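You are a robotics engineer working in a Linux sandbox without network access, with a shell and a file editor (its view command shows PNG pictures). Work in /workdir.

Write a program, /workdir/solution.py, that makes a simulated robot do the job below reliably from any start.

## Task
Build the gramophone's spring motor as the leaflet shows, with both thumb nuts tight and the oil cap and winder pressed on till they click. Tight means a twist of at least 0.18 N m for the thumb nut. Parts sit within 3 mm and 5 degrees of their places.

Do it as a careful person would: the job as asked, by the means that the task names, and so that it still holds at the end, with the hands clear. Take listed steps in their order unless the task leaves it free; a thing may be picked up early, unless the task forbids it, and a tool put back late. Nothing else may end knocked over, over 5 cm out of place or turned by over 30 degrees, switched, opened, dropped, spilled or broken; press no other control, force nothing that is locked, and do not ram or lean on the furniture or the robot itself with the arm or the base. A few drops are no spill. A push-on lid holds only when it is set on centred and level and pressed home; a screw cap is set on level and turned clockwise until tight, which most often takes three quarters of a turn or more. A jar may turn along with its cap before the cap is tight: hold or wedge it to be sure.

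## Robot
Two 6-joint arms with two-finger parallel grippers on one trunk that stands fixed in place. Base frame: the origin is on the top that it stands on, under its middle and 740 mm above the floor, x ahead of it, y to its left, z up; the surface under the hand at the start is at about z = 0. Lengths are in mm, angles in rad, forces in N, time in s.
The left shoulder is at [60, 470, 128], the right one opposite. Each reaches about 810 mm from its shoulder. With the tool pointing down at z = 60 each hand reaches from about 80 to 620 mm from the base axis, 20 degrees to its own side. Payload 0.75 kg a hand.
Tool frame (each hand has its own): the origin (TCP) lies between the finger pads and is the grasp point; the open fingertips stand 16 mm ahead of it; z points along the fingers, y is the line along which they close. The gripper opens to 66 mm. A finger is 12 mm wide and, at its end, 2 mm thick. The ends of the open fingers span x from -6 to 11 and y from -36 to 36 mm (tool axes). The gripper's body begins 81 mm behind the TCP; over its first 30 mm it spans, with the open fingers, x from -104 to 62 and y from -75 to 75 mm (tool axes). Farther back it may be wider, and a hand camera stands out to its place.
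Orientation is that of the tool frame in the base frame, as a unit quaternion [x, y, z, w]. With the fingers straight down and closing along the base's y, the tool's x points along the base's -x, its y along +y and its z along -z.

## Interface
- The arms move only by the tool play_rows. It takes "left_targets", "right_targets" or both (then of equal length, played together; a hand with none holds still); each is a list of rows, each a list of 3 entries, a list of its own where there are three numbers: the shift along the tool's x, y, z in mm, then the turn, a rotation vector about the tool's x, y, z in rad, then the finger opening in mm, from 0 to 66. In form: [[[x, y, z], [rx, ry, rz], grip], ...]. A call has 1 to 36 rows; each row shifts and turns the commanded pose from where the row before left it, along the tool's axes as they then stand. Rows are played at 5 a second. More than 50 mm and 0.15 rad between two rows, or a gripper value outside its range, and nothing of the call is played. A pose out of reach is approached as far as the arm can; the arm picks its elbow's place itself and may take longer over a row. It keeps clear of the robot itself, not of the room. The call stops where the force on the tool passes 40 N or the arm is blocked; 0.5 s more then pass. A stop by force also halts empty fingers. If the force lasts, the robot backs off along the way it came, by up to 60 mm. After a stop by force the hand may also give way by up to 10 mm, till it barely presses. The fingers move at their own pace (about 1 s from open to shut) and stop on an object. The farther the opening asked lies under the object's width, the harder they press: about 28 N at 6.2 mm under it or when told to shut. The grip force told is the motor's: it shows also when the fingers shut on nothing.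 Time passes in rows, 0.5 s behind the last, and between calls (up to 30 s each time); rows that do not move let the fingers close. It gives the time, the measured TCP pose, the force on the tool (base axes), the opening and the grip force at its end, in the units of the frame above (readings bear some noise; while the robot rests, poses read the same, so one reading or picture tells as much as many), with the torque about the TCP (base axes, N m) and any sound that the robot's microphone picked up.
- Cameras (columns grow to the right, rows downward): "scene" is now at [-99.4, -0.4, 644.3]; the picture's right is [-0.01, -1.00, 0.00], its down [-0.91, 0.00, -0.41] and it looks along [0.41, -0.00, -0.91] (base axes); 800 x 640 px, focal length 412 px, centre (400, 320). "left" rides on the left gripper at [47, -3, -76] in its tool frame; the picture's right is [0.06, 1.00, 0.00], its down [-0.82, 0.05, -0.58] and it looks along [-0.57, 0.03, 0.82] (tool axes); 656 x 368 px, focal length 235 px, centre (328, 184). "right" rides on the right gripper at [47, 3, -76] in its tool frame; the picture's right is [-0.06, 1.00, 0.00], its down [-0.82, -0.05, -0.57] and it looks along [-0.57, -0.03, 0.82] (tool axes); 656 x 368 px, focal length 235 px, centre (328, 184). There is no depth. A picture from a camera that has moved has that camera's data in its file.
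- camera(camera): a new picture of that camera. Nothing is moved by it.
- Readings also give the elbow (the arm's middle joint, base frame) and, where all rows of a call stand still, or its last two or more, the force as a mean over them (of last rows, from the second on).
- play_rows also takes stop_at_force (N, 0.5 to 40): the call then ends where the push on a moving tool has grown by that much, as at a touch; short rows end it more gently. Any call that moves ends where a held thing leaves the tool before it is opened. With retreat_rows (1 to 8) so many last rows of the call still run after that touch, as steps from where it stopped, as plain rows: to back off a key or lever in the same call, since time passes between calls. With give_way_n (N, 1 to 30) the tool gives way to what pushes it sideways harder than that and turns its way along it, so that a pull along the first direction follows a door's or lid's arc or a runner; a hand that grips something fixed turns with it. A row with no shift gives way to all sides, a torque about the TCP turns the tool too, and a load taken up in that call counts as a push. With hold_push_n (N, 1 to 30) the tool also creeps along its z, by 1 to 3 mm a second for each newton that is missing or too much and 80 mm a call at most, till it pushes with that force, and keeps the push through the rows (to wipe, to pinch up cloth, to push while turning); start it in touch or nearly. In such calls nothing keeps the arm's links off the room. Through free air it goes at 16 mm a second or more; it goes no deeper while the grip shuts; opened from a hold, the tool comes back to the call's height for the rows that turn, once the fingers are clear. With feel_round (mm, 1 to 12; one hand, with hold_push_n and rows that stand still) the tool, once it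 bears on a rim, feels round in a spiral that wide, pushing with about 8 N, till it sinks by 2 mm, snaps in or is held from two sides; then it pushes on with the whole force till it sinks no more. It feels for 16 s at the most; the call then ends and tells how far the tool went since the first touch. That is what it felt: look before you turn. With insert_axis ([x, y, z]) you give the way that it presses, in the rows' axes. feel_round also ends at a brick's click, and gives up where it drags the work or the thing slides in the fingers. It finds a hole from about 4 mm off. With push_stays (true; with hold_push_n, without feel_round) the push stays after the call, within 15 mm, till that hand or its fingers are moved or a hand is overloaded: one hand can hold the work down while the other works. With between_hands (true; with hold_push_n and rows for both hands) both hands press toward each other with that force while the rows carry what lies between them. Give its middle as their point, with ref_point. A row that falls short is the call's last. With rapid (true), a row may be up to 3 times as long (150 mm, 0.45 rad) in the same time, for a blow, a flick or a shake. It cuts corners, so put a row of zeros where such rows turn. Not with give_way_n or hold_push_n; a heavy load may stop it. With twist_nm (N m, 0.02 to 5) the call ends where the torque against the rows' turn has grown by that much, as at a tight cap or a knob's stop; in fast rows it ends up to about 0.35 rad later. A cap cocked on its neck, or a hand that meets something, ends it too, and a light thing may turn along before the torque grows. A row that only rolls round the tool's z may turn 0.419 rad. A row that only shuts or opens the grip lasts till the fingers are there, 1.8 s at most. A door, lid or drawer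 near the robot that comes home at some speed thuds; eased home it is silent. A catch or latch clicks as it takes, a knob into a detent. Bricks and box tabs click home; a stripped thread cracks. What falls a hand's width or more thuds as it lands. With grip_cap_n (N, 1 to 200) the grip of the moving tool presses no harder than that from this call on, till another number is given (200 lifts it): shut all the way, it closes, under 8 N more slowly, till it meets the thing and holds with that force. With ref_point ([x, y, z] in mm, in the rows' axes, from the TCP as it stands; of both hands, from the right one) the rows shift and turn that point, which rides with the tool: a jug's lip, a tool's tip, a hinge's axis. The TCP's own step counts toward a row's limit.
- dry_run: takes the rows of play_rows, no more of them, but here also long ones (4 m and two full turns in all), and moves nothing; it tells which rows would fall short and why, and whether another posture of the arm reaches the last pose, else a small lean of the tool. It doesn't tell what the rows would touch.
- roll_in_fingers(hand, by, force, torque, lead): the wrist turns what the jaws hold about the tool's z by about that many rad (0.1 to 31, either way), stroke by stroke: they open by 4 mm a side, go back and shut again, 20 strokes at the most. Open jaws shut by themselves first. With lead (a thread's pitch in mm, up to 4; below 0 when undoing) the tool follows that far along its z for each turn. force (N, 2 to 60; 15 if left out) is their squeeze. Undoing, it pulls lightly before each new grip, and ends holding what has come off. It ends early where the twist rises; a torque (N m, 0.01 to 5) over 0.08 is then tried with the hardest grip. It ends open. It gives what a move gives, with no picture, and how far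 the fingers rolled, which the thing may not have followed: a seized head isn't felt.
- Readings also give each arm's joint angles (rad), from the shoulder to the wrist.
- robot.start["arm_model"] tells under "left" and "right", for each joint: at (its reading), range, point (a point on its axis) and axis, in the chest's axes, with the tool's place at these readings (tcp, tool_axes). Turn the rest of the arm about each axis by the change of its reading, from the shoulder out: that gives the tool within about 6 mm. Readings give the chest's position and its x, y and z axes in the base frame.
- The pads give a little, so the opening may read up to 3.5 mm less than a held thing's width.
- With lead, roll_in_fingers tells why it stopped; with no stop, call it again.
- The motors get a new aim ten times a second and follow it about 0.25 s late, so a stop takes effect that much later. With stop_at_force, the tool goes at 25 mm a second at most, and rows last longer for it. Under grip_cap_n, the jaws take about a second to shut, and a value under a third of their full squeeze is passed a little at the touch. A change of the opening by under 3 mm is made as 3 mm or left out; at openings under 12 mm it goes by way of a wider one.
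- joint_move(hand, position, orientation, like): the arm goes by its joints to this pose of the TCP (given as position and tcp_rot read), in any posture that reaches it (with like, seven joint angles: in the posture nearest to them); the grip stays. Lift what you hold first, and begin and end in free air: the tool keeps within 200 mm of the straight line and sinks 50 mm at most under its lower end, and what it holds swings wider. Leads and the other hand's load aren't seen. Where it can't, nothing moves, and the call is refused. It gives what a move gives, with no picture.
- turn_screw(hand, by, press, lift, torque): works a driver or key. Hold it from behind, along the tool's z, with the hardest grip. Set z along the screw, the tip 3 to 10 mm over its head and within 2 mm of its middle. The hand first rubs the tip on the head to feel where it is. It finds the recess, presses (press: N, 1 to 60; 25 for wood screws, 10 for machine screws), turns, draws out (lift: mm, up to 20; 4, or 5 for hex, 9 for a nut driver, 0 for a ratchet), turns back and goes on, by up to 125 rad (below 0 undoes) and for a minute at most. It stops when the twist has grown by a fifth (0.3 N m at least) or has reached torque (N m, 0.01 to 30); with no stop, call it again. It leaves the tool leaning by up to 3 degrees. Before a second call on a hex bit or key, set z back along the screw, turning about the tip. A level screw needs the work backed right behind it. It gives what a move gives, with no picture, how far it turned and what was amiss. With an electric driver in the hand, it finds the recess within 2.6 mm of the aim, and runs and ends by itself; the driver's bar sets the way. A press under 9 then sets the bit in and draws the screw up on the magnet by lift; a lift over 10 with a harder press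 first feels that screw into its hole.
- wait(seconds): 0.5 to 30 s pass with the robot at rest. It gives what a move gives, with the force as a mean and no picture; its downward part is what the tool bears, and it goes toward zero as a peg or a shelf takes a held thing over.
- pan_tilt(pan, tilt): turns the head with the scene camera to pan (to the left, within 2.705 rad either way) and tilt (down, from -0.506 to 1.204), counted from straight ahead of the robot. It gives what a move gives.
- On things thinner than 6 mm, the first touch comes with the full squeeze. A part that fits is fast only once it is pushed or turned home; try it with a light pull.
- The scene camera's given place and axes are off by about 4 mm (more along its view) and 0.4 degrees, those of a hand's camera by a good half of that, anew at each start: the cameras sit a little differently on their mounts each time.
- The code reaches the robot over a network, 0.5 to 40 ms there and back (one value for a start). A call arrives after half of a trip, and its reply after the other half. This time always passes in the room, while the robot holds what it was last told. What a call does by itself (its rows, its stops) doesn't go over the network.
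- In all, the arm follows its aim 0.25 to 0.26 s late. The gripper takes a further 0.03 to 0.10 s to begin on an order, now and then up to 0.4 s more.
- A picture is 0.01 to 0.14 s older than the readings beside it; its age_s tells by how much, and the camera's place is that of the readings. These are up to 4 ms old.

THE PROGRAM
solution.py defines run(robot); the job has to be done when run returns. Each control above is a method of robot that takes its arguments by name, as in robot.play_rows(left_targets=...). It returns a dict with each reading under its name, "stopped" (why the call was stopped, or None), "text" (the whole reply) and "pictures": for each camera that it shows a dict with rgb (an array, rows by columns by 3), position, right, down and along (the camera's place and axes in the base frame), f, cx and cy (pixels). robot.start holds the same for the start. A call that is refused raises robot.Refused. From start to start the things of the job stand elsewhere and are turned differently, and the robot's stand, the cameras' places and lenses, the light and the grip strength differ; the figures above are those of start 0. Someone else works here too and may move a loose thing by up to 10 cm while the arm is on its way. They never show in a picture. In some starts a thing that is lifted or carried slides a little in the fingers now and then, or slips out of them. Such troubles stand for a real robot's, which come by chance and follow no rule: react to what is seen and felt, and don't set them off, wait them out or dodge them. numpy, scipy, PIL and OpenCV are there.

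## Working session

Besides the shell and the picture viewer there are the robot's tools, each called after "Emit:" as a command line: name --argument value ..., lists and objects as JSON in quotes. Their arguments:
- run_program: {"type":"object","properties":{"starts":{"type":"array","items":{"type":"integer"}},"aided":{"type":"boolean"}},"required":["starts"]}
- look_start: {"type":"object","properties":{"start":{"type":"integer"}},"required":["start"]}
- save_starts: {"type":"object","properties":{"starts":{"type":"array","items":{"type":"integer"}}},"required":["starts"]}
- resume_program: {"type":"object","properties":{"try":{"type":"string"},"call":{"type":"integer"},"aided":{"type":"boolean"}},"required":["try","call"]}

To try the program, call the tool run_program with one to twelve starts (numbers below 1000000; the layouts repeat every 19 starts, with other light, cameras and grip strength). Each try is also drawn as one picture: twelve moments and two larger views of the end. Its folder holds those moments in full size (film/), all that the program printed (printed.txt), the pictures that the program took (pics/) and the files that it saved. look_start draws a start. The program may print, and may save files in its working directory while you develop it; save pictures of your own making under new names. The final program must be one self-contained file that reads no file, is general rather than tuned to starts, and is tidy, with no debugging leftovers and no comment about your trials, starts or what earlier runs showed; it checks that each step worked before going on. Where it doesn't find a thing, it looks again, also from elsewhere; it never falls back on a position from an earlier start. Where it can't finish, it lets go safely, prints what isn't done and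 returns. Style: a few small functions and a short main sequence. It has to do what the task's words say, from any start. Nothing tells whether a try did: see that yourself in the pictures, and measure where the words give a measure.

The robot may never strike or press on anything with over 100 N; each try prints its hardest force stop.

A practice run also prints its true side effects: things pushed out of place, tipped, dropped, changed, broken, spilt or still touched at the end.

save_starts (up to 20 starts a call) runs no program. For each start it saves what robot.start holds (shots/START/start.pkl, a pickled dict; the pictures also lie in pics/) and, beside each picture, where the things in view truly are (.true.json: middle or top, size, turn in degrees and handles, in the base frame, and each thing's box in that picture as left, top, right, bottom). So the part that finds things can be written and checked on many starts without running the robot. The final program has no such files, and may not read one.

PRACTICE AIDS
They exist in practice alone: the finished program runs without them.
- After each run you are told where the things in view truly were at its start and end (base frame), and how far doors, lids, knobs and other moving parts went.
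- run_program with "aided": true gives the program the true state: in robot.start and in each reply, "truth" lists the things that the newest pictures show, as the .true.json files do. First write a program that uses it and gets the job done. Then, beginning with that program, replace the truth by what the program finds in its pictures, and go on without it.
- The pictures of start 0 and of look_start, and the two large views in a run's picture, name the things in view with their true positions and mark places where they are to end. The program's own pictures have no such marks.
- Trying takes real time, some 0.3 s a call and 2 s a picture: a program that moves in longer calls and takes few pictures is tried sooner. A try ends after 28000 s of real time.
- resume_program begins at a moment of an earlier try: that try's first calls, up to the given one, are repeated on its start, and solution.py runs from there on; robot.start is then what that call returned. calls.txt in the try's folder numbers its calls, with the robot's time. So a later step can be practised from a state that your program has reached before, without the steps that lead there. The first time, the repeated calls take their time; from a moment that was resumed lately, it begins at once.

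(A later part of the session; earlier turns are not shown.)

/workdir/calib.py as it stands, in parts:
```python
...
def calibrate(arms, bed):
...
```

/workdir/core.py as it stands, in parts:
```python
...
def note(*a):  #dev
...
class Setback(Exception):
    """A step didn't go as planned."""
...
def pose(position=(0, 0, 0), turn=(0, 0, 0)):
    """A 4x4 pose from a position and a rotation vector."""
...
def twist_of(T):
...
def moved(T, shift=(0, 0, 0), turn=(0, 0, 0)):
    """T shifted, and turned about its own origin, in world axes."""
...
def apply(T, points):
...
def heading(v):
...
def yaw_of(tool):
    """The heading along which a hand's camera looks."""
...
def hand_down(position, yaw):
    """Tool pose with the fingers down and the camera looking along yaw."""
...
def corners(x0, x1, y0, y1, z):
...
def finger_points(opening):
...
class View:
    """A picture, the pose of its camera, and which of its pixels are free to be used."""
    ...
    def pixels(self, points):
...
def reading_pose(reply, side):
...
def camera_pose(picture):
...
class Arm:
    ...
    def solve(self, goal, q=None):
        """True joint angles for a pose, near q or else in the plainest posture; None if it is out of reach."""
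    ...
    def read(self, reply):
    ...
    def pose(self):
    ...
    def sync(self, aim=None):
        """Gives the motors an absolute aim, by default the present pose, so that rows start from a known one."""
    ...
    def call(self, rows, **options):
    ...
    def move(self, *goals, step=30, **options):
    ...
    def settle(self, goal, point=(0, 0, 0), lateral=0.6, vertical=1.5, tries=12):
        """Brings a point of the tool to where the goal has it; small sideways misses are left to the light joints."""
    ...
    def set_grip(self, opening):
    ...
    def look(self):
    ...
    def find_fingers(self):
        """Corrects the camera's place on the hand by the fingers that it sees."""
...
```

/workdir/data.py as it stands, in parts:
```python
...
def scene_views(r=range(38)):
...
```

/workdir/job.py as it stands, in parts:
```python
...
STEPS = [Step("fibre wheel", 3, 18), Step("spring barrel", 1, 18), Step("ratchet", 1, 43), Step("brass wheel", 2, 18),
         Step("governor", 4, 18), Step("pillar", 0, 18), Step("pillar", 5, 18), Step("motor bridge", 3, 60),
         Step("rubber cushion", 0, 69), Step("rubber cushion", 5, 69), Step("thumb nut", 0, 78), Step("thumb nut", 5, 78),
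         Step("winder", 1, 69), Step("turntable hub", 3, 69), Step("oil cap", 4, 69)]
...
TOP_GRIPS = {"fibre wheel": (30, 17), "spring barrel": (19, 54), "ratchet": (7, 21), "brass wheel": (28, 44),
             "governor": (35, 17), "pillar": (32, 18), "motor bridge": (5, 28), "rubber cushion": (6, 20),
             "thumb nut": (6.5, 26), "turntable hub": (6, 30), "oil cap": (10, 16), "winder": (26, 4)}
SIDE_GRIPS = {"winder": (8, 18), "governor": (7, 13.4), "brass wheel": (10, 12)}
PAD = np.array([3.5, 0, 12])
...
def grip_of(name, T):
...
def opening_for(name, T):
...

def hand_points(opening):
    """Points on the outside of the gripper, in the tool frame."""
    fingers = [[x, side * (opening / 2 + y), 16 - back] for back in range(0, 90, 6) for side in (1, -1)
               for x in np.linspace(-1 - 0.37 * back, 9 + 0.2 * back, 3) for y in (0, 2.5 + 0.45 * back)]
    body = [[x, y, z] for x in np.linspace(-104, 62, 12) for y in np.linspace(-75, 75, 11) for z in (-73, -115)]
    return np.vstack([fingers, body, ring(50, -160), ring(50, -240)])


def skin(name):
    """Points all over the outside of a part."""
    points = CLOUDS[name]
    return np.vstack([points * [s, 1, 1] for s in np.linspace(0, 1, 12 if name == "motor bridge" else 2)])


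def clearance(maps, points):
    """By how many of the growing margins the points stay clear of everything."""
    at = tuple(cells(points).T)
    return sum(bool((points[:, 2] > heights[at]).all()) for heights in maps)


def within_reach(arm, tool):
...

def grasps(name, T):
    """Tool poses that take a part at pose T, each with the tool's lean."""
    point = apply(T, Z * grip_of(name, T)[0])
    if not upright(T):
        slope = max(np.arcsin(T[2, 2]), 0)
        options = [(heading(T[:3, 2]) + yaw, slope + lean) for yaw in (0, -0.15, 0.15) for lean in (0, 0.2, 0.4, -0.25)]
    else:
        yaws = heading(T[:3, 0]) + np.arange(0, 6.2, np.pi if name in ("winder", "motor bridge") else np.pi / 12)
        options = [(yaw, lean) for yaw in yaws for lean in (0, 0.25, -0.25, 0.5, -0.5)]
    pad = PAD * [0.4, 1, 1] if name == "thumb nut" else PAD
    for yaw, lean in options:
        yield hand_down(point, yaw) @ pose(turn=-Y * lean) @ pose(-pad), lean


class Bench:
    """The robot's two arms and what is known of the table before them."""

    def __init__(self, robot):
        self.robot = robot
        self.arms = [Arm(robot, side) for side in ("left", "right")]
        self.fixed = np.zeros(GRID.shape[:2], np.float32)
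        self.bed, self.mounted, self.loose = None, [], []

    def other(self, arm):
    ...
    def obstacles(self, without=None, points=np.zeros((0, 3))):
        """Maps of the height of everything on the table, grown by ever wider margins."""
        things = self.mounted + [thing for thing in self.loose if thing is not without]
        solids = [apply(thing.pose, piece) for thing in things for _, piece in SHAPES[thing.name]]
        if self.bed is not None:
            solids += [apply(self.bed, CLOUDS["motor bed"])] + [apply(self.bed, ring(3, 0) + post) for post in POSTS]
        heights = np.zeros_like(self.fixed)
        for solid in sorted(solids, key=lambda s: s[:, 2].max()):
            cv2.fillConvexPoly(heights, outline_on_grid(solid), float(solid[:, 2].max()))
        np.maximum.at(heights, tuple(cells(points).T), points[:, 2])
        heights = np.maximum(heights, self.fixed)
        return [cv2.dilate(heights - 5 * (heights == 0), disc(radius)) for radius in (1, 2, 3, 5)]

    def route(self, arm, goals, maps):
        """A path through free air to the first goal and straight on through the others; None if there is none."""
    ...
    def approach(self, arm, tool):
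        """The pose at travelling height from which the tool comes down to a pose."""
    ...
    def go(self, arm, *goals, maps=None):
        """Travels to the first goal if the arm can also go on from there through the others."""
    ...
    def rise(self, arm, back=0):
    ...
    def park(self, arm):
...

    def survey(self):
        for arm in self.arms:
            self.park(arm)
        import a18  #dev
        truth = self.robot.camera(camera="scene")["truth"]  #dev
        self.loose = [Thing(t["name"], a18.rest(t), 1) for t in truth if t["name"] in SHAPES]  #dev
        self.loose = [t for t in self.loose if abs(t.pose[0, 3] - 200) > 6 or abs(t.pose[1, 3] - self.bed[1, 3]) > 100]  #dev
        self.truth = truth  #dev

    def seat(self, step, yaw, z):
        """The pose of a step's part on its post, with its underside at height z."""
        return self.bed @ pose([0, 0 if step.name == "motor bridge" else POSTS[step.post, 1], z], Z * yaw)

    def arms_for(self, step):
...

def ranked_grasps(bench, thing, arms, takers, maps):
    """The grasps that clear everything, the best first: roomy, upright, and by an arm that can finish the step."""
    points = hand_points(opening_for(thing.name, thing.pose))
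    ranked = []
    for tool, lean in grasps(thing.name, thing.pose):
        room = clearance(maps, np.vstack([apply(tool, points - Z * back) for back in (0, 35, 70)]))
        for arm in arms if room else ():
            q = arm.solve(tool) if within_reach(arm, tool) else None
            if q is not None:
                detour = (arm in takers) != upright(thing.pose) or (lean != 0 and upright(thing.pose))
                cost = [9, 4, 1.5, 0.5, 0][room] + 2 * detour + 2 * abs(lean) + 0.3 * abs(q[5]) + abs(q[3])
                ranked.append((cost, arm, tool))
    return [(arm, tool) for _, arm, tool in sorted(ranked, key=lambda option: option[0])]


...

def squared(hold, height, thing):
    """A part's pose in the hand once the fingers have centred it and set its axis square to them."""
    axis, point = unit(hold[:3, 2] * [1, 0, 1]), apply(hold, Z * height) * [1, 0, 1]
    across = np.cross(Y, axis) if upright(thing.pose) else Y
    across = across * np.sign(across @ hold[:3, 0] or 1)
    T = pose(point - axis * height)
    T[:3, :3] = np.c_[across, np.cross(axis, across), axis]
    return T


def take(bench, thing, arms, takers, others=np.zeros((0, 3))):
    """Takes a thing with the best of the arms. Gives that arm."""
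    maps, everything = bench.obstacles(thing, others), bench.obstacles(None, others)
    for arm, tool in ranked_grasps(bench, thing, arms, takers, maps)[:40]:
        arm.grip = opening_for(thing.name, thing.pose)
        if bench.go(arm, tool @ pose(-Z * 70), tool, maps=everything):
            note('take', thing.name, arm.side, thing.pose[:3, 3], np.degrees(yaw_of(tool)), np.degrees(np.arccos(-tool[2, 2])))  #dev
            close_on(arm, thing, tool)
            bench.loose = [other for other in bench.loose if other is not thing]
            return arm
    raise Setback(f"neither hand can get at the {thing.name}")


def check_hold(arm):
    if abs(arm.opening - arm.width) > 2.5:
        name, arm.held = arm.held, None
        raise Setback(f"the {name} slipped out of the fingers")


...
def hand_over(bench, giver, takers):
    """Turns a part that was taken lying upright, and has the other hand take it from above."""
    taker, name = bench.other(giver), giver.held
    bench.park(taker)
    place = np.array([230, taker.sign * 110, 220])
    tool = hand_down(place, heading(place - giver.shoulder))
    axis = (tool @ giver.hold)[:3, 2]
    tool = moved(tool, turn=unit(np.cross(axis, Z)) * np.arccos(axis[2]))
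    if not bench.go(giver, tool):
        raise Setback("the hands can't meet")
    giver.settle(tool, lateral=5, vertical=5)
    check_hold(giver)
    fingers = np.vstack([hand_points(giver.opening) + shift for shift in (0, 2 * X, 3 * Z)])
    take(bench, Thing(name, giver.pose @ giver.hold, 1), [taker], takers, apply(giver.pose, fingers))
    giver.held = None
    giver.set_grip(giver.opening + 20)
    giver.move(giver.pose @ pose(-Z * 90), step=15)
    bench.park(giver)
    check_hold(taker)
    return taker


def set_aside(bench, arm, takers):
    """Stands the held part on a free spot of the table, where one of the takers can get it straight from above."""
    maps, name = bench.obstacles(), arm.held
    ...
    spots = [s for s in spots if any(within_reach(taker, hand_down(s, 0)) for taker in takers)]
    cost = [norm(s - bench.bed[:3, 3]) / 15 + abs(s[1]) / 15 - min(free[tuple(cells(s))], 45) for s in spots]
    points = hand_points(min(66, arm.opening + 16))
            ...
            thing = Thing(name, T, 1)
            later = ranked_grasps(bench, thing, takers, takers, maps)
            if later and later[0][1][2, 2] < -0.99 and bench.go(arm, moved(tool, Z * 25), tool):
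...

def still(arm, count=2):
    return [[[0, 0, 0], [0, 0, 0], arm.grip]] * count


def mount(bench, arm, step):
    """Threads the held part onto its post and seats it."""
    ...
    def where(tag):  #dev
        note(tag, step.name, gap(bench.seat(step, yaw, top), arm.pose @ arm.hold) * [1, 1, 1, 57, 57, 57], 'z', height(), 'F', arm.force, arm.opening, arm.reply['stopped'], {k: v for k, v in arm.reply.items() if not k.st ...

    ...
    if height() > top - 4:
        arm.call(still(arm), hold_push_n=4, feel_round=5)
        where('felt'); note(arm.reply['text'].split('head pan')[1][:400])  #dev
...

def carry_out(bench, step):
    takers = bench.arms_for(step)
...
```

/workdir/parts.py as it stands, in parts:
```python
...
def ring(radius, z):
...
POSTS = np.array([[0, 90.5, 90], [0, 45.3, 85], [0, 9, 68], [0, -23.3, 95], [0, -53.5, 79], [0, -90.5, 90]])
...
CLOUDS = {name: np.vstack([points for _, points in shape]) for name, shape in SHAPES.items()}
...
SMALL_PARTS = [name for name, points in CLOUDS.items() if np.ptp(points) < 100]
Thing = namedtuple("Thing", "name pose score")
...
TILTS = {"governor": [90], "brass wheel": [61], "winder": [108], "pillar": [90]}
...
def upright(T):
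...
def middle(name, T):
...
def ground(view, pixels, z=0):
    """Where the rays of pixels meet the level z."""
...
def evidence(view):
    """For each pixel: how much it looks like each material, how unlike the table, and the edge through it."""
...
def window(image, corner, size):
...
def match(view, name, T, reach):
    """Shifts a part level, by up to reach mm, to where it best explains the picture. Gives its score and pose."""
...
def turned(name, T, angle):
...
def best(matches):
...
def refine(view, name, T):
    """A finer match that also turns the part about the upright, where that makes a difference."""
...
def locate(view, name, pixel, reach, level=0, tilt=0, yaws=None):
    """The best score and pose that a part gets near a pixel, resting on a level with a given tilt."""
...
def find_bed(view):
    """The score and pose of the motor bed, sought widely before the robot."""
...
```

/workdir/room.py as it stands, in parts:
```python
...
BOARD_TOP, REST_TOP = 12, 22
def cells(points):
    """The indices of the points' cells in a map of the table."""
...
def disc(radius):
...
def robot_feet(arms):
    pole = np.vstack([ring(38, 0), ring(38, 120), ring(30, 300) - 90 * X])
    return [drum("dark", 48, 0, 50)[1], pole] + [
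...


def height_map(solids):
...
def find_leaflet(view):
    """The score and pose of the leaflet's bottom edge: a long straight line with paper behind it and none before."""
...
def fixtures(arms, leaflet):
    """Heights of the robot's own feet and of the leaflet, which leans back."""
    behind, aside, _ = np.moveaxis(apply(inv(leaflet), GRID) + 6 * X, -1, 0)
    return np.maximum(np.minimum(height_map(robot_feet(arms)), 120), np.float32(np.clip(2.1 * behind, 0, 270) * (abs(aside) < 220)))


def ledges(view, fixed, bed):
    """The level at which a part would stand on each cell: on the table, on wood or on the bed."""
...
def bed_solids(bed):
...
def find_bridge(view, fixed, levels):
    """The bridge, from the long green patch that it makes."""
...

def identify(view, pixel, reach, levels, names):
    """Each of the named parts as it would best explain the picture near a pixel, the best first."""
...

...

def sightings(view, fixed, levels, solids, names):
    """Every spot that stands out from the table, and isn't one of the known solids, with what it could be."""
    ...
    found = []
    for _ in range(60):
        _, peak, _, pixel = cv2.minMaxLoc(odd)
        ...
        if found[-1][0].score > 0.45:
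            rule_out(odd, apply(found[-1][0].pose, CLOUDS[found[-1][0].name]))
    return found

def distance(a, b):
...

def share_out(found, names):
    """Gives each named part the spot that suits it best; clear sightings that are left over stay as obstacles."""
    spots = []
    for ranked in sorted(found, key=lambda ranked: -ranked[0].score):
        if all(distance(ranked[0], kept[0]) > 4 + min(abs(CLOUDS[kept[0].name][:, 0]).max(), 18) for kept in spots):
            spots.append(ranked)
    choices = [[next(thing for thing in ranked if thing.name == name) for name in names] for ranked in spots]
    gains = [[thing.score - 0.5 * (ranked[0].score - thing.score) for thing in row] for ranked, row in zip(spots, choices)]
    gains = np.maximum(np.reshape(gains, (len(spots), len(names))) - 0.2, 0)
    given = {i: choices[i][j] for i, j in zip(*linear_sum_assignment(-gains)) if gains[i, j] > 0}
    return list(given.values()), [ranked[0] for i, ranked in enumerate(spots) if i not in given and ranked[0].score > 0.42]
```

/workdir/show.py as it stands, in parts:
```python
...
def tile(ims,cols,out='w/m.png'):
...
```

```bash
cd /workdir; python3 - <<'E'
s=open('room.py').read()
old=s[s.index("def identify("):s.index("def sightings(")]
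new='''def identify(view, pixel, reach, levels, names, doubt=0.1):
    """Each of the named parts as it would best explain the picture near a pixel, the best first."""
    def rated(name, score, T):
        level = apply(T, CLOUDS[name])[:, 2].min()
        oddities = [abs(levels[cells(middle(name, T))] - level) > 2, level > BOARD_TOP + 2, upright(T) == (name == "winder")]
        return Thing(name, T, score - doubt * sum(oddities))

    things = []
    for level in np.unique(levels[cells(ground(view, pixel, 15) + ring(25, 0))]):
        for name in names:
            for tilt in [0] + TILTS.get(name, []):
                things.append(rated(name, *locate(view, name, pixel, reach, level, tilt)))
    things.sort(key=lambda thing: -thing.score)
    things[:4] = [rated(thing.name, *refine(view, thing.name, thing.pose)) for thing in things[:4]]
    return sorted(things, key=lambda thing: -thing.score)


'''
s=s.replace(old,new)
old=s[s.index("def share_out("):]
new='''def share_out(found, names):
    """Gives each named part the spot that suits it best. Of two sightings of one spot, the earlier counts."""
    spots = []
    for ranked in found:
        if all(distance(ranked[0], kept[0]) > 6 + min(abs(CLOUDS[kept[0].name][:, 0]).max(), 16) for kept in spots):
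            spots.append(ranked)
    choices = [[next(thing for thing in ranked if thing.name == name) for name in names] for ranked in spots]
    gains = [[thing.score - 0.5 * (ranked[0].score - thing.score) for thing in row] for ranked, row in zip(spots, choices)]
    gains = np.maximum(np.reshape(gains, (len(spots), len(names))) - 0.12, 0)
    given = {i: choices[i][j] for i, j in zip(*linear_sum_assignment(-gains)) if gains[i, j] > 0}
    return list(given.values()), [ranked[0] for i, ranked in enumerate(spots) if i not in given and ranked[0].score > 0.35]
'''
s=s.replace(old,new).replace("""CLOUDS[found[-1][0].name]))
    return found""","""CLOUDS[found[-1][0].name]))
    return sorted(found, key=lambda ranked: -ranked[0].score)""").replace("for _ in range(60):","for _ in range(80):")
open('room.py','w').write(s)

s=open('job.py').read()
old=s[s.index("def grasps("):s.index("class Bench:")]
new='''def grasps(name, T):
    """Tool poses that take a part at pose T, each with how far it is from the plainest grasp."""
    point = apply(T, Z * grip_of(name, T)[0])
    if upright(T):
        yaws = heading(T[:3, 0]) + np.arange(0, 6.2, np.pi if name in ("winder", "motor bridge") else np.pi / 12)
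        options = [(yaw, lean, 2 * abs(lean) + 2 * bool(lean)) for yaw in yaws for lean in (0, 0.25, -0.25, 0.5, -0.5)]
    else:
        options = [(heading(way * T[:3, 2]) + skew, way * (np.arcsin(T[2, 2]) + lean), 4 * abs(skew) + abs(lean - 0.2) - way)
                   for way in (1, -1) for skew in (0, -0.15, 0.15, -0.3, 0.3) for lean in (0, 0.15, 0.3, 0.5)]
    pad = PAD * [0.4, 1, 1] if name == "thumb nut" else PAD
    for yaw, lean, cost in options:
        yield hand_down(point, yaw) @ pose(turn=-Y * lean) @ pose(-pad), cost


'''
s=s.replace(old,new)
s=s.replace('''        self.bed, self.mounted, self.loose = None, [], []
''','''        self.levels, self.bed, self.scene_camera = self.fixed, None, None
        self.mounted, self.loose, self.unknown, self.close_ups = [], [], [], []
''')
s=s.replace('''[thing for thing in self.loose if thing is not without]''','''[thing for thing in self.loose + self.unknown if thing is not without]''')
old=s[s.index("        if self.bed is not None:\n            solids +="):s.index("        return [cv2.dilate(heights - 5")]
new='''        heights = height_map(solids + ([] if self.bed is None else bed_solids(self.bed)))
        np.maximum.at(heights, cells(points), points[:, 2])
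        heights = np.max([heights, self.fixed, self.levels + 6 * (self.levels == BOARD_TOP)], 0)
'''
s=s.replace(old,new).replace("at = tuple(cells(points).T)","at = cells(points)").replace("free[tuple(cells(s))]","free[cells(s)]")
old=s[s.index("    def survey(self):"):s.index("    def seat(self")]
new='''    def overview(self):
        """The scene camera's picture with both arms out of the way."""
        for arm in self.arms:
            self.park(arm)
        reply = self.robot.camera(camera="scene")
        self.truth = reply.get("truth")  #dev
        picture = reply["pictures"]["scene"]
        view = View(picture, camera_pose(picture) if self.scene_camera is None else self.scene_camera)
        view.maps = evidence(view)
        self.fixed = fixtures(self.arms, find_leaflet(view)[1])
        return view

    def missing(self):
        """The small parts that are still to be mounted."""
        return [step.name for step in STEPS[len(self.mounted):] if step.name in SMALL_PARTS]

    def solids(self):
        known = self.mounted + [thing for thing in self.loose if thing.name not in SMALL_PARTS]
        return robot_feet(self.arms) + bed_solids(self.bed) + [apply(thing.pose, CLOUDS[thing.name]) for thing in known]

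    def survey(self):
        view = self.overview()
        self.levels = ledges(view, self.fixed, self.bed)
        done = [thing.name for thing in self.mounted]
        self.loose = [] if "motor bridge" in done else find_bridge(view, self.fixed, self.levels)
        found = sightings(view, self.fixed, self.levels, self.solids(), sorted(set(self.missing())))
        parts, self.unknown = share_out(self.close_ups + found, self.missing())
        self.loose += parts
        if self.truth:  #dev
            err = lambda t: min([norm((middle(i.name, i.pose) - t['centre'])[:2]) for i in self.loose + self.mounted if i.name == t['name']] + [999])  #dev
            note('survey', len(found), [(t['name'], t['centre'], t['tilt'], int(err(t))) for t in self.truth if t['name'] in TOP_GRIPS and err(t) > 7], [(t.name, t.pose[:2, 3].round()) for t in self.unknown])  #dev

    def forget(self, thing):
        self.loose = [other for other in self.loose if other is not thing]
        self.close_ups = [ranked for ranked in self.close_ups if distance(ranked[0], thing) > 16]

'''
s=s.replace(old,new)

old=s[s.index("def ranked_grasps("):s.index("def squared(")]
new='''def room_for(thing, tool, maps):
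    points = hand_points(opening_for(thing.name, thing.pose))
    return clearance(maps, np.vstack([apply(tool, points - Z * back) for back in (0, 35, 70)]))


def ranked_grasps(thing, arms, takers, maps, failed=()):
    """The grasps that clear everything, the best first: roomy, plain, in sight, and by an arm that suits the step."""
    ranked = []
    for tool, cost in grasps(thing.name, thing.pose):
        room = room_for(thing, tool, maps)
        for arm in arms if room else ():
            q = arm.solve(tool) if within_reach(arm, tool) else None
            if q is not None:
                sight_line = np.linspace(middle(thing.name, thing.pose), apply(tool, arm.mount[:3, 3]), 25)[3:]
                hidden = 3 - min(clearance(maps, sight_line), 3)
                wrong_arm = (arm in takers) != upright(thing.pose)
                tried = sum(norm(gap(tool, other)[3:]) < 0.6 for other in failed)
                faults = [4, 1.5, 0.5, 0][room - 1] + hidden + 2 * wrong_arm + 2 * tried + 0.3 * abs(q[5]) + abs(q[3])
                ranked.append((cost + faults, arm, tool))
    return [(arm, tool) for _, arm, tool in sorted(ranked, key=lambda option: option[0])]


def reach_for(bench, thing, arms, takers, failed=(), others=np.zeros((0, 3))):
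    """Brings the best placed hand to a little way off its grasp. Gives the arm and the grasp."""
    maps, everything = bench.obstacles(thing, others), bench.obstacles(None, others)
    for arm, tool in ranked_grasps(thing, arms, takers, maps, failed)[:60]:
        arm.grip = opening_for(thing.name, thing.pose)
        if bench.go(arm, tool @ pose(-Z * 70), tool, maps=everything):
            note('reach', thing.name, arm.side, thing.pose[:3, 3], 'yaw', np.degrees(yaw_of(tool)), 'lean', np.degrees(np.arccos(-tool[2, 2])), 'room', room_for(thing, tool, maps))  #dev
            return arm, tool
    raise Setback(f"neither hand can get at the {thing.name}")


def inspect(bench, arm, thing):
    """Makes sure by the hand's camera what a thing is and how it lies, and where its neighbours are."""
    view = arm.look()
    bench.forget(thing)
    for i, other in enumerate(bench.loose):
        if distance(other, thing) < 80:
            score, T = match(view, other.name, other.pose, 8)
            bench.loose[i] = other._replace(pose=T) if score > 0.45 else other
    if thing.name in SMALL_PARTS:
        pixel, names = view.pixels(middle(thing.name, thing.pose)), sorted(set(bench.missing()))
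        ranked = identify(view, pixel, 16, bench.levels, names, doubt=0.03)
        bench.close_ups.insert(0, ranked if ranked[0].score > 0.3 else [Thing(name, thing.pose, 0) for name in names])
    else:
        ways = [refine(view, thing.name, match(view, thing.name, turned(thing.name, thing.pose, a), 15)[1]) for a in (0, np.pi)]
        ranked = [Thing(thing.name, T, score) for score, T in sorted(ways, key=lambda way: -way[0])]
    seen = next(other for other in ranked if other.name == thing.name)
    note('inspect', thing.name, gap(thing.pose, seen.pose) * [1, 1, 1, 57, 57, 57], [f"{t.name[:7]}{'' if upright(t.pose) else '~'}{t.pose[2, 3]:.0f}:{t.score:.2f}" for t in ranked[:4]])  #dev
    if seen.score < max(0.3, 0.85 * ranked[0].score):
        raise Setback(f"the {thing.name} isn't where it was seen")
    bench.loose.append(seen)
    return seen


def sight(arm, thing, reach):
    """The thing's pose as the hand's camera sees it now."""
    view = arm.look()
    score, T = refine(view, thing.name, match(view, thing.name, thing.pose, reach)[1])
    note('sight', score, gap(thing.pose, T)[[0, 1, 5]] * [1, 1, 57])  #dev
    if score < 0.25:
        raise Setback(f"the {thing.name} isn't where it was seen")
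    return thing._replace(pose=T)


def following(tool, old, new):
    """The tool's pose moved along with the thing that it is to take."""
    if old.name in ("winder", "motor bridge") or not upright(old.pose):
        return new.pose @ inv(old.pose) @ tool
    return moved(tool, gap(old.pose, new.pose)[:3])


def still(arm, count):
    return [[[0, 0, 0], [0, 0, 0], arm.grip]] * count


def feel_table(arm):
    """How much higher than reckoned the table lies under the fingertips."""
    arm.call(still(arm, 8), hold_push_n=3)
    height = apply(arm.pose, np.vstack(finger_points(arm.opening)))[:, 2].min()
    note('table at', height, arm.force, arm.reply['stopped'])  #dev
    arm.sync()
    return height


def close_on(arm, thing, tool):
    """From a little way off: homes in on the thing, shuts the fingers and checks the width that they hold."""
    arm.move(tool @ pose(-Z * 32), step=15)
    seen = sight(arm, thing, 8)
    tool, thing = following(tool, thing, seen), seen
    arm.settle(tool @ pose(-Z * 32), PAD, lateral=2, vertical=5)
    low = apply(tool, PAD)[2] < 9
    arm.move(moved(tool, Z * 4 * low), step=10)
    if low:
        lift = Z * feel_table(arm)
        if abs(lift[2]) > 6:
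            raise Setback(f"the fingers met something beside the {thing.name}")
        tool, thing = moved(tool, lift), thing._replace(pose=moved(thing.pose, lift))
    for _ in range(4):
        arm.settle(tool, PAD, lateral=1.0, vertical=1.2)
        seen = sight(arm, thing, 6)
        tool, thing = following(tool, thing, seen), seen
        if norm(gap(arm.pose, tool)[:2]) < 2:
            break
    height, width = grip_of(thing.name, thing.pose)
    hold = inv(arm.pose) @ thing.pose
    arm.set_grip(0)
    note('closed', arm.opening, width, hold[:3, 3])  #dev
    if not width - 3.5 < arm.opening < width + 1.5:
        arm.set_grip(opening_for(thing.name, thing.pose))
        raise Setback(f"the fingers didn't get the {thing.name}")
    arm.held, arm.hold, arm.width = thing.name, squared(hold, height, thing), arm.opening


'''
s=s.replace(old,new)
old=s[s.index("def take("):s.index("def check_hold(")]
new='''def pick_up(bench, thing, takers, failed):
    """Takes a thing from the table, planning anew if it doesn't lie as it seemed to. Gives the arm that holds it."""
    for _ in range(4):
        arm, tool = reach_for(bench, thing, bench.arms, takers, failed)
        failed.append(tool)
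        before, thing = thing, inspect(bench, arm, thing)
        alike = thing.pose[:3, 2] @ before.pose[:3, 2] > 0.96
        tool, planned = following(tool, before, thing), tool
        if alike and norm(gap(tool, planned)[3:]) < 0.3 and room_for(thing, tool, bench.obstacles(thing)):
            close_on(arm, thing, tool)
            bench.forget(thing)
            bench.rise(arm, 40)
            check_hold(arm)
            failed.pop()
            return arm
        failed.pop()
        bench.rise(arm)
    raise Setback(f"the {thing.name} doesn't look the same from two sides")


'''
s=s.replace(old,new)
old=s[s.index("    place = np.array([230, taker.sign"):s.index("    giver.settle(tool, lateral=5")]
new='''    place = np.array([230, taker.sign * 110, 220])
    for skew in giver.sign * np.array([0.35, -0.35, 0, 0.7, -0.7]):
        T = pose(place, Z * (heading(place - giver.shoulder) + skew - heading(giver.hold[2, :2])))
        tool = T @ inv(giver.hold)
        if bench.go(giver, tool, tool @ pose(-Z * 60)):
            break
    else:
        raise Setback("the hands can't meet")
    note('present', skew, giver.q)  #dev
'''
s=s.replace(old,new)
s=s.replace('''    take(bench, Thing(name, giver.pose @ giver.hold, 1), [taker], takers, apply(giver.pose, fingers))
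''','''    thing = Thing(name, giver.pose @ giver.hold, 1)
    _, tool = reach_for(bench, thing, [taker], takers, others=apply(giver.pose, fingers))
    seen = sight(taker, thing, 15)
    close_on(taker, seen, following(tool, thing, seen))
''').replace("giver.pose @ pose(-Z * 90)","giver.pose @ pose(-Z * 60)")
s=s.replace("ranked_grasps(bench, thing, takers, takers, maps)","ranked_grasps(thing, takers, takers, maps)")
s=s.replace('''def still(arm, count=2):
    return [[[0, 0, 0], [0, 0, 0], arm.grip]] * count


''','').replace("still(arm), hold_push_n=4","still(arm, 2), hold_push_n=4")
old=s[s.index("def carry_out("):]
new='''def prepare(bench):
    """Finds the bed, and calibrates both arms and all three cameras by it."""
    for arm in bench.arms:
        arm.sync()
        bench.park(arm)
        arm.find_fingers()
    view = bench.overview()
    score, bed = find_bed(view)
    for a in bench.arms: a.move(hand_down([300, a.sign * 330, 200], -a.sign * .8))
    c = calibrate(bench.arms, bed)
    bench.bed = c.bed
    seen, _, found = fit(view, bed, bed_outline, [5, 5, 2, 0.002, 0.002, 0.01])
    bench.scene_camera = bench.bed @ inv(seen) @ view.camera
    note('bed', twist_of(c.bed) * [1, 1, 1, 57, 57, 57], [round(float(s[2]), 2) for s in c.sights], found, gap(view.camera, bench.scene_camera) * [1, 1, 1, 57, 57, 57])  #dev


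def carry_out(bench, step):
    takers, failed = bench.arms_for(step), []
    for _ in range(6):
        try:
            bench.survey()
            things = [thing for thing in bench.loose if thing.name == step.name]
            if not things:
                raise Setback("not found")
            thing = max(things, key=lambda t: t.pose[1, 3] * np.sign(POSTS[step.post, 1]) + 1000 * min(t.score, 0.4))
            arm = pick_up(bench, thing, takers, failed)
            if abs(arm.hold[2, 2]) < 0.7:
                arm = hand_over(bench, arm, takers)
            if arm in takers and arm.hold[2, 2] < -0.99:
                return mount(bench, arm, step)
            set_aside(bench, arm, takers)
        except Setback as trouble:
            note('SETBACK', trouble); print('SETBACK', step.name, trouble)  #dev
            for arm in bench.arms:
                if arm.held:
                    raise
                bench.rise(arm, 30)
    raise Setback(f"the {step.name} couldn't be mounted")
'''
s=s.replace(old,new)
s=s.replace('''"brass wheel": (10, 12)}''','''"brass wheel": (10, 12), "pillar": (9, 18)}''')
s=s.replace("""note(tag, step.name, gap(bench.seat(step, yaw, top), arm.pose @ arm.hold) * [1, 1, 1, 57, 57, 57], 'z', height(), 'F', arm.force, arm.opening, arm.reply['stopped'], {k: v for k, v in arm.reply.items() if not k.startswith(('left', 'right', 'chest', 'head', 'truth', 'text', 'pict', 'stopped'))})""","""note(tag, gap(bench.seat(step, yaw, top), arm.pose @ arm.hold)[[0, 1, 3, 4, 5]] * [1, 1, 57, 57, 57], 'z', height(), 'F', arm.force, arm.opening, *[(k, v) for k, v in arm.reply.items() if v is not None and k != 't' and not k.startswith(('left', 'right', 'chest', 'head', 'truth', 'text', 'pict', 'stops'))])""")
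import re
s=re.sub(r"; note\(arm.reply\['text'\].split\('head pan'\)\[1\]\[:\d+\]\)","",s)
open('job.py','w').write(s)
E
cat > solution.py <<'E'
import sys,pickle,time,traceback; sys.path.insert(0,'/workdir')
from job import *
np.set_printoptions(precision=1, suppress=True, linewidth=200)
def run(robot):
    b=Bench(robot)
    try:
        prepare(b)
        for step in STEPS:
            note('=====',step.name,step.post);carry_out(b,step)
    except Exception: print(traceback.format_exc()[-400:])
    finally:
        pickle.dump(dict(pics=PICS),open('log.pkl','wb'));open('log.txt','w').write('\n'.join(LOG))
E
cat > a27.py <<'E'
# offline planning test on scene shots
from data import *
from job import *
import types,time
class Fake:
    Refused=KeyError
    def __init__(s,n): s.start=pickle.load(open(f'shots/{n}/start.pkl','rb'))
    def dry_run(s,**k): return dict(text='ok')
def job(a):
    s,v,ts=a;b=Bench(Fake(s));v.maps=evidence(v);b.bed=find_bed(v)[1];b.fixed=fixtures(b.arms,find_leaflet(v)[1]);b.levels=ledges(v,b.fixed,b.bed)
    n,lab,st,_=cv2.connectedComponentsWithStats(np.uint8(v.maps['plate']>.5))
    v.maps['odd']*=1-cv2.dilate(np.uint8(np.isin(lab,[i for i in range(1,n) if st[i,1]<100 and st[i,4]>1500])),disc(4))
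    b.loose=find_bridge(v,b.fixed,b.levels);P,b.unknown=share_out(sightings(v,b.fixed,b.levels,b.solids(),SMALL_PARTS),b.missing());b.loose+=P;out=[]
    for step in STEPS:
        for a in b.arms: a.q=a.solve(hand_down([270,a.sign*440,190],0));a.aim=a.q
        takers=b.arms_for(step);T=[t for t in b.loose if t.name==step.name]
        if not T: out.append('NOT SEEN '+step.name);b.mounted.append(Thing(step.name,b.seat(step,1.57,step.seat),1));continue
        t=max(T,key=lambda t:t.pose[1,3]*np.sign(POSTS[step.post,1]));maps=b.obstacles(t);ev=b.obstacles();ok=0
        for k,(arm,tool) in enumerate(ranked_grasps(t,b.arms,takers,maps)[:60]):
            back=tool@pose(-Z*70)
            if b.route(arm,[b.approach(arm,back),back,tool],ev): ok=1;break
        if not ok: out.append(f'FAIL {step.name} {t.pose[:2,3].round()} takers{len(takers)}')
        else:
            lean=np.degrees(np.arccos(min(1,-tool[2,2])));r=room_for(t,tool,maps)
            if k or r<3 or (lean>1 and upright(t.pose)): out.append(f"{step.name[:6]} k{k} r{r} l{lean:.0f}")
            elif arm not in takers and upright(t.pose): out.append('R')
        b.forget(t);b.mounted.append(Thing(step.name,b.seat(step,1.57,step.seat),1))
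    return f"{s}: "+'; '.join(out)
from multiprocessing import Pool
cv2.setNumThreads(1)
print(Bench(Fake(0)).arms[0].limits.round(2).tolist())
for o in Pool(2).map(job,list(scene_views(eval(sys.argv[1])))): print(o)
E
time OMP_NUM_THREADS=1 python3 a27.py "range(19)" 2>&1 | tail -22 | cut -c1-200
```

```text
[[-3.05, 3.05], [-1.82, 1.22], [0.03, 3.11], [-3.05, 3.05], [-1.83, 2.2], [-3.05, 3.05]]
0: R; rubber k0 r4 l29; thumb  k0 r4 l29; thumb  k0 r2 l0
1: rubber k0 r3 l14; R; turnta k0 r4 l14
2: R; pillar k0 r4 l29; R; R; thumb  k0 r4 l14
3: pillar k0 r4 l14; pillar k0 r4 l14; R
4: FAIL ratchet [ 98. -34.] takers2; pillar k0 r4 l29; rubber k0 r4 l14; R; FAIL winder [  43. -297.] takers2
5: R; R; thumb  k0 r4 l29; winder k0 r2 l1
6: ratche k0 r3 l14; rubber k0 r3 l14; R
7: R; rubber k0 r3 l14; FAIL thumb nut [ 83. -22.] takers1; thumb  k0 r4 l29; FAIL turntable hub [103.  33.] takers2
8: ratche k0 r3 l29; R; rubber k0 r4 l14; R; winder k0 r2 l1; turnta k0 r2 l0
9: FAIL ratchet [ 158. -108.] takers2; govern k0 r4 l14; R; rubber k0 r4 l29; rubber k0 r4 l14; turnta k0 r3 l14; oil ca k0 r2 l14
10: pillar k0 r4 l14
11: R; R; rubber k0 r1 l14; thumb  k0 r4 l29; oil ca k0 r1 l0
12: pillar k0 r4 l14
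13: R; ratche k0 r3 l14; R; pillar k0 r4 l14; FAIL winder [ 21. -95.] takers2; FAIL turntable hub [ 106. -215.] takers1; FAIL oil cap [ 92. -49.] takers1
14: R; rubber k0 r4 l14; R
15: pillar k0 r4 l29; pillar k0 r4 l14; R; turnta k0 r2 l0; oil ca k0 r4 l14
16: pillar k0 r4 l29; thumb  k0 r4 l14
17: pillar k0 r4 l14; R; thumb  k0 r4 l29; thumb  k0 r4 l29; FAIL winder [101.  21.] takers2
18: pillar k0 r4 l29; thumb  k0 r4 l14; turnta k0 r4 l14
real	2m23.534s
user	4m39.644s
sys	0m1.296s
```

```bash
cd /workdir; ls runs/012_start0/pics | grep png | tr '\n' ' '; python3 -c "
import cv2,glob,numpy as np
F=sorted(glob.glob('runs/012_start0/pics/*scene.png'))
a=[cv2.imread(f) for f in F];g=lambda im:np.uint8(255*(im/255.)**.5)
A=cv2.resize(g(a[1])[100:420,200:700],None,fx=1.55,fy=1.55);B=cv2.resize(g(a[0])[0:320,150:650],None,fx=1.55,fy=1.55)
cv2.imwrite('w/m.png',np.hstack([A,B]))"
```

```text
000_left.png 000_right.png 000_scene.png 032_left.png 034_left.png 037_left.png 041_left.png 042_scene.png 046_right.png 047_scene.png 049_right.png 050_left.png 051_scene.png 
```

View /workdir/w/m.png

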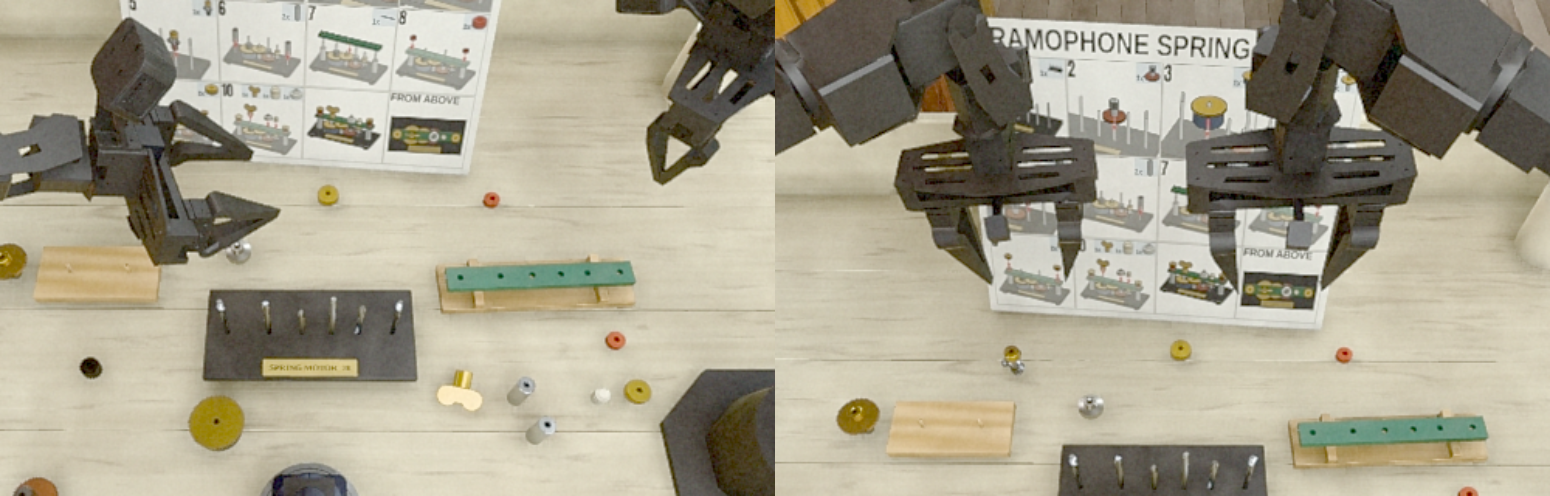

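```bash
cd /workdir; cat > a28.py <<'E'
from data import *
from job import *
S=pickle.load(open('shots/0/start.pkl','rb'));mount={s:inv(reading_pose(S,s))@camera_pose(S['pictures'][s]) for s in('left','right')}
BOX=[((-42,34),75,(-112,-81)),((-104,-42),26,(-140,-81)),((34,60),14,(-100,-66)),((-35,35),35,(-240,-112))]
def J(n): return json.load(open(f'runs/012_start0/pics/{n}.json'))
ims=[]
for pic,hands in(('042_scene',['041_left']),('051_scene',['050_left','049_right']),('000_scene',['000_left','000_right']),('046_right',['041_left'])):
    j=J(pic);im=cv2.imread(f'runs/012_start0/pics/{pic}.png');im=np.uint8(255*(im/255.)**.5);v=View(dict(j,rgb=im),camera_pose(j));k=2;im=cv2.resize(im,None,fx=k,fy=k,interpolation=cv2.INTER_CUBIC)
    for h in hands:
        T=camera_pose(J(h))@inv(mount[h[4:]])
        for (x,y,z),c in zip(BOX,((0,0,255),(255,0,0),(0,160,0),(255,0,255))):
            P=[np.int32(v.pixels(apply(T,corners(*x,-y,y,zz)))*k) for zz in z];cv2.polylines(im,P+[np.array(p) for p in zip(*P)],True,c)
        if h==hands[0]: cc=np.int32(v.pixels(apply(T,[0,0,-60]))*k)
    if pic=='000_scene': cc+=[120,0]
    if pic=='051_scene': cc+=[150,0]
    ims.append(window(im,cc-[380,230],(760,460)))
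tile(ims,2)
E
python3 a28.py
```

```text
(no output)
```

View /workdir/w/m.png

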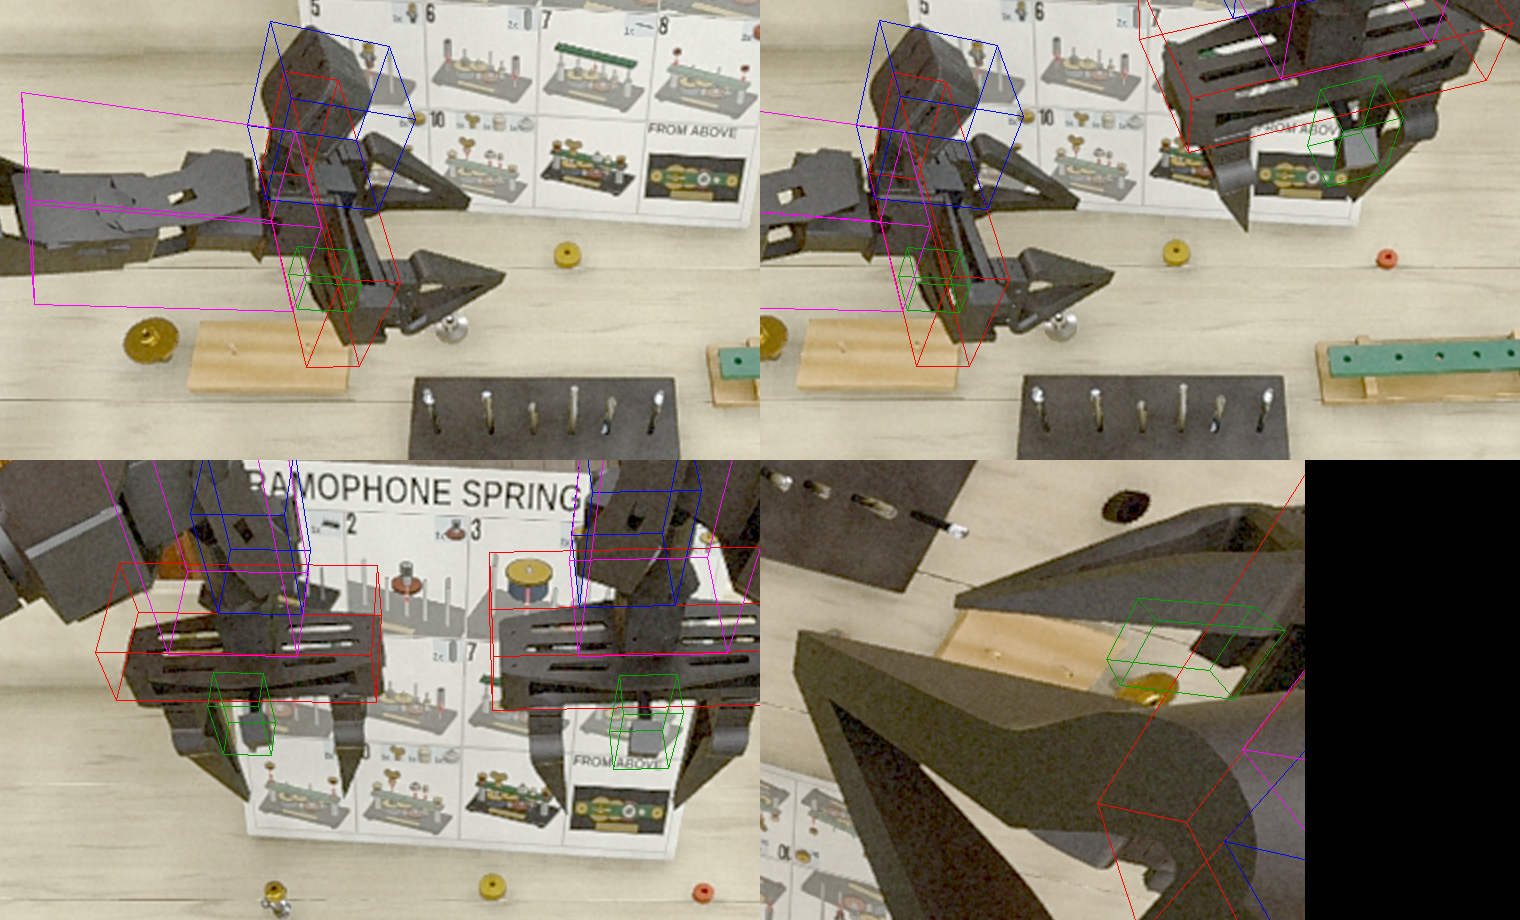

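```bash
cd /workdir; python3 - <<'E'
s=open('job.py').read()
old=s[s.index("def hand_points("):s.index("def skin(")]
new='''def panel(x0, x1, half_y, z0, z1):
    xz = np.linspace([x0, z0], [x1, z1], int(abs(x1 - x0) / 12) + 2)
    return [[x, y, z] for x, z in xz for y in np.linspace(-half_y, half_y, int(half_y / 6) + 2)]


# The gripper's rail, the housing on one side of it, the camera on the other, and the wrist.
HAND_BODY = np.vstack([panel(-42, 34, 75, -77, -77), panel(-42, 34, 75, -115, -115), panel(-80, -42, 27, -77, -77),
                       panel(-106, -80, 27, -95, -77), panel(-106, -42, 27, -140, -140), panel(34, 62, 14, -66, -66),
                       ring(40, -150), ring(50, -240)])


def hand_points(opening):
    """Points on the outside of the gripper, in the tool frame."""
    fingers = [[x, side * (opening / 2 + y), 16 - back] for back in range(0, 90, 6) for side in (1, -1)
               for x in np.linspace(-1 - 0.37 * back, min(9 + 0.2 * back, 22), 3) for y in (0, min(2.5 + 0.45 * back, 28))]
    return np.vstack([fingers, HAND_BODY])


'''
s=s.replace(old,new)
s=s.replace("np.minimum(height_map(robot_feet(arms)), 120)","np.minimum(height_map(robot_feet(arms)), 120)")
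open('job.py','w').write(s)
s=open('room.py').read()
s=s.replace("pole = np.vstack([ring(38, 0), ring(38, 120), ring(30, 300) - 90 * X])","pole = np.vstack([ring(33, 0), ring(33, 120), ring(30, 300) - 90 * X])")
open('room.py','w').write(s)
s=open('a27.py').read()
s=s.replace("takers{len(takers)}')","cands{len(ranked_grasps(t,b.arms,takers,maps))} {[(o.name[:5],*(middle(o.name,o.pose)-t.pose[:3,3])[:2].astype(int).tolist()) for o in b.loose+b.unknown if o is not t and distance(o,t)<50]}')").replace("elif arm not in takers and upright(t.pose): out.append('R')","").replace("if k or r<3 or (lean>1 and upright(t.pose))","if k or r<3")
open('a27.py','w').write(s)
E
time OMP_NUM_THREADS=1 python3 a27.py "(4,7,9,13,17,11,8,32)" 2>&1 | tail -8 | cut -c1-300
```

```text
4: 
7: thumb  k0 r2 l14
9: FAIL ratchet [ 158. -108.] cands0 []; oil ca k0 r2 l14
13: 
17: 
11: rubber k0 r1 l14
8: turnta k0 r2 l0
32: FAIL motor bridge [ 278. -369.] cands0 [('pilla', -26, 17)]
real	1m13.576s
user	2m7.367s
sys	0m0.714s
```

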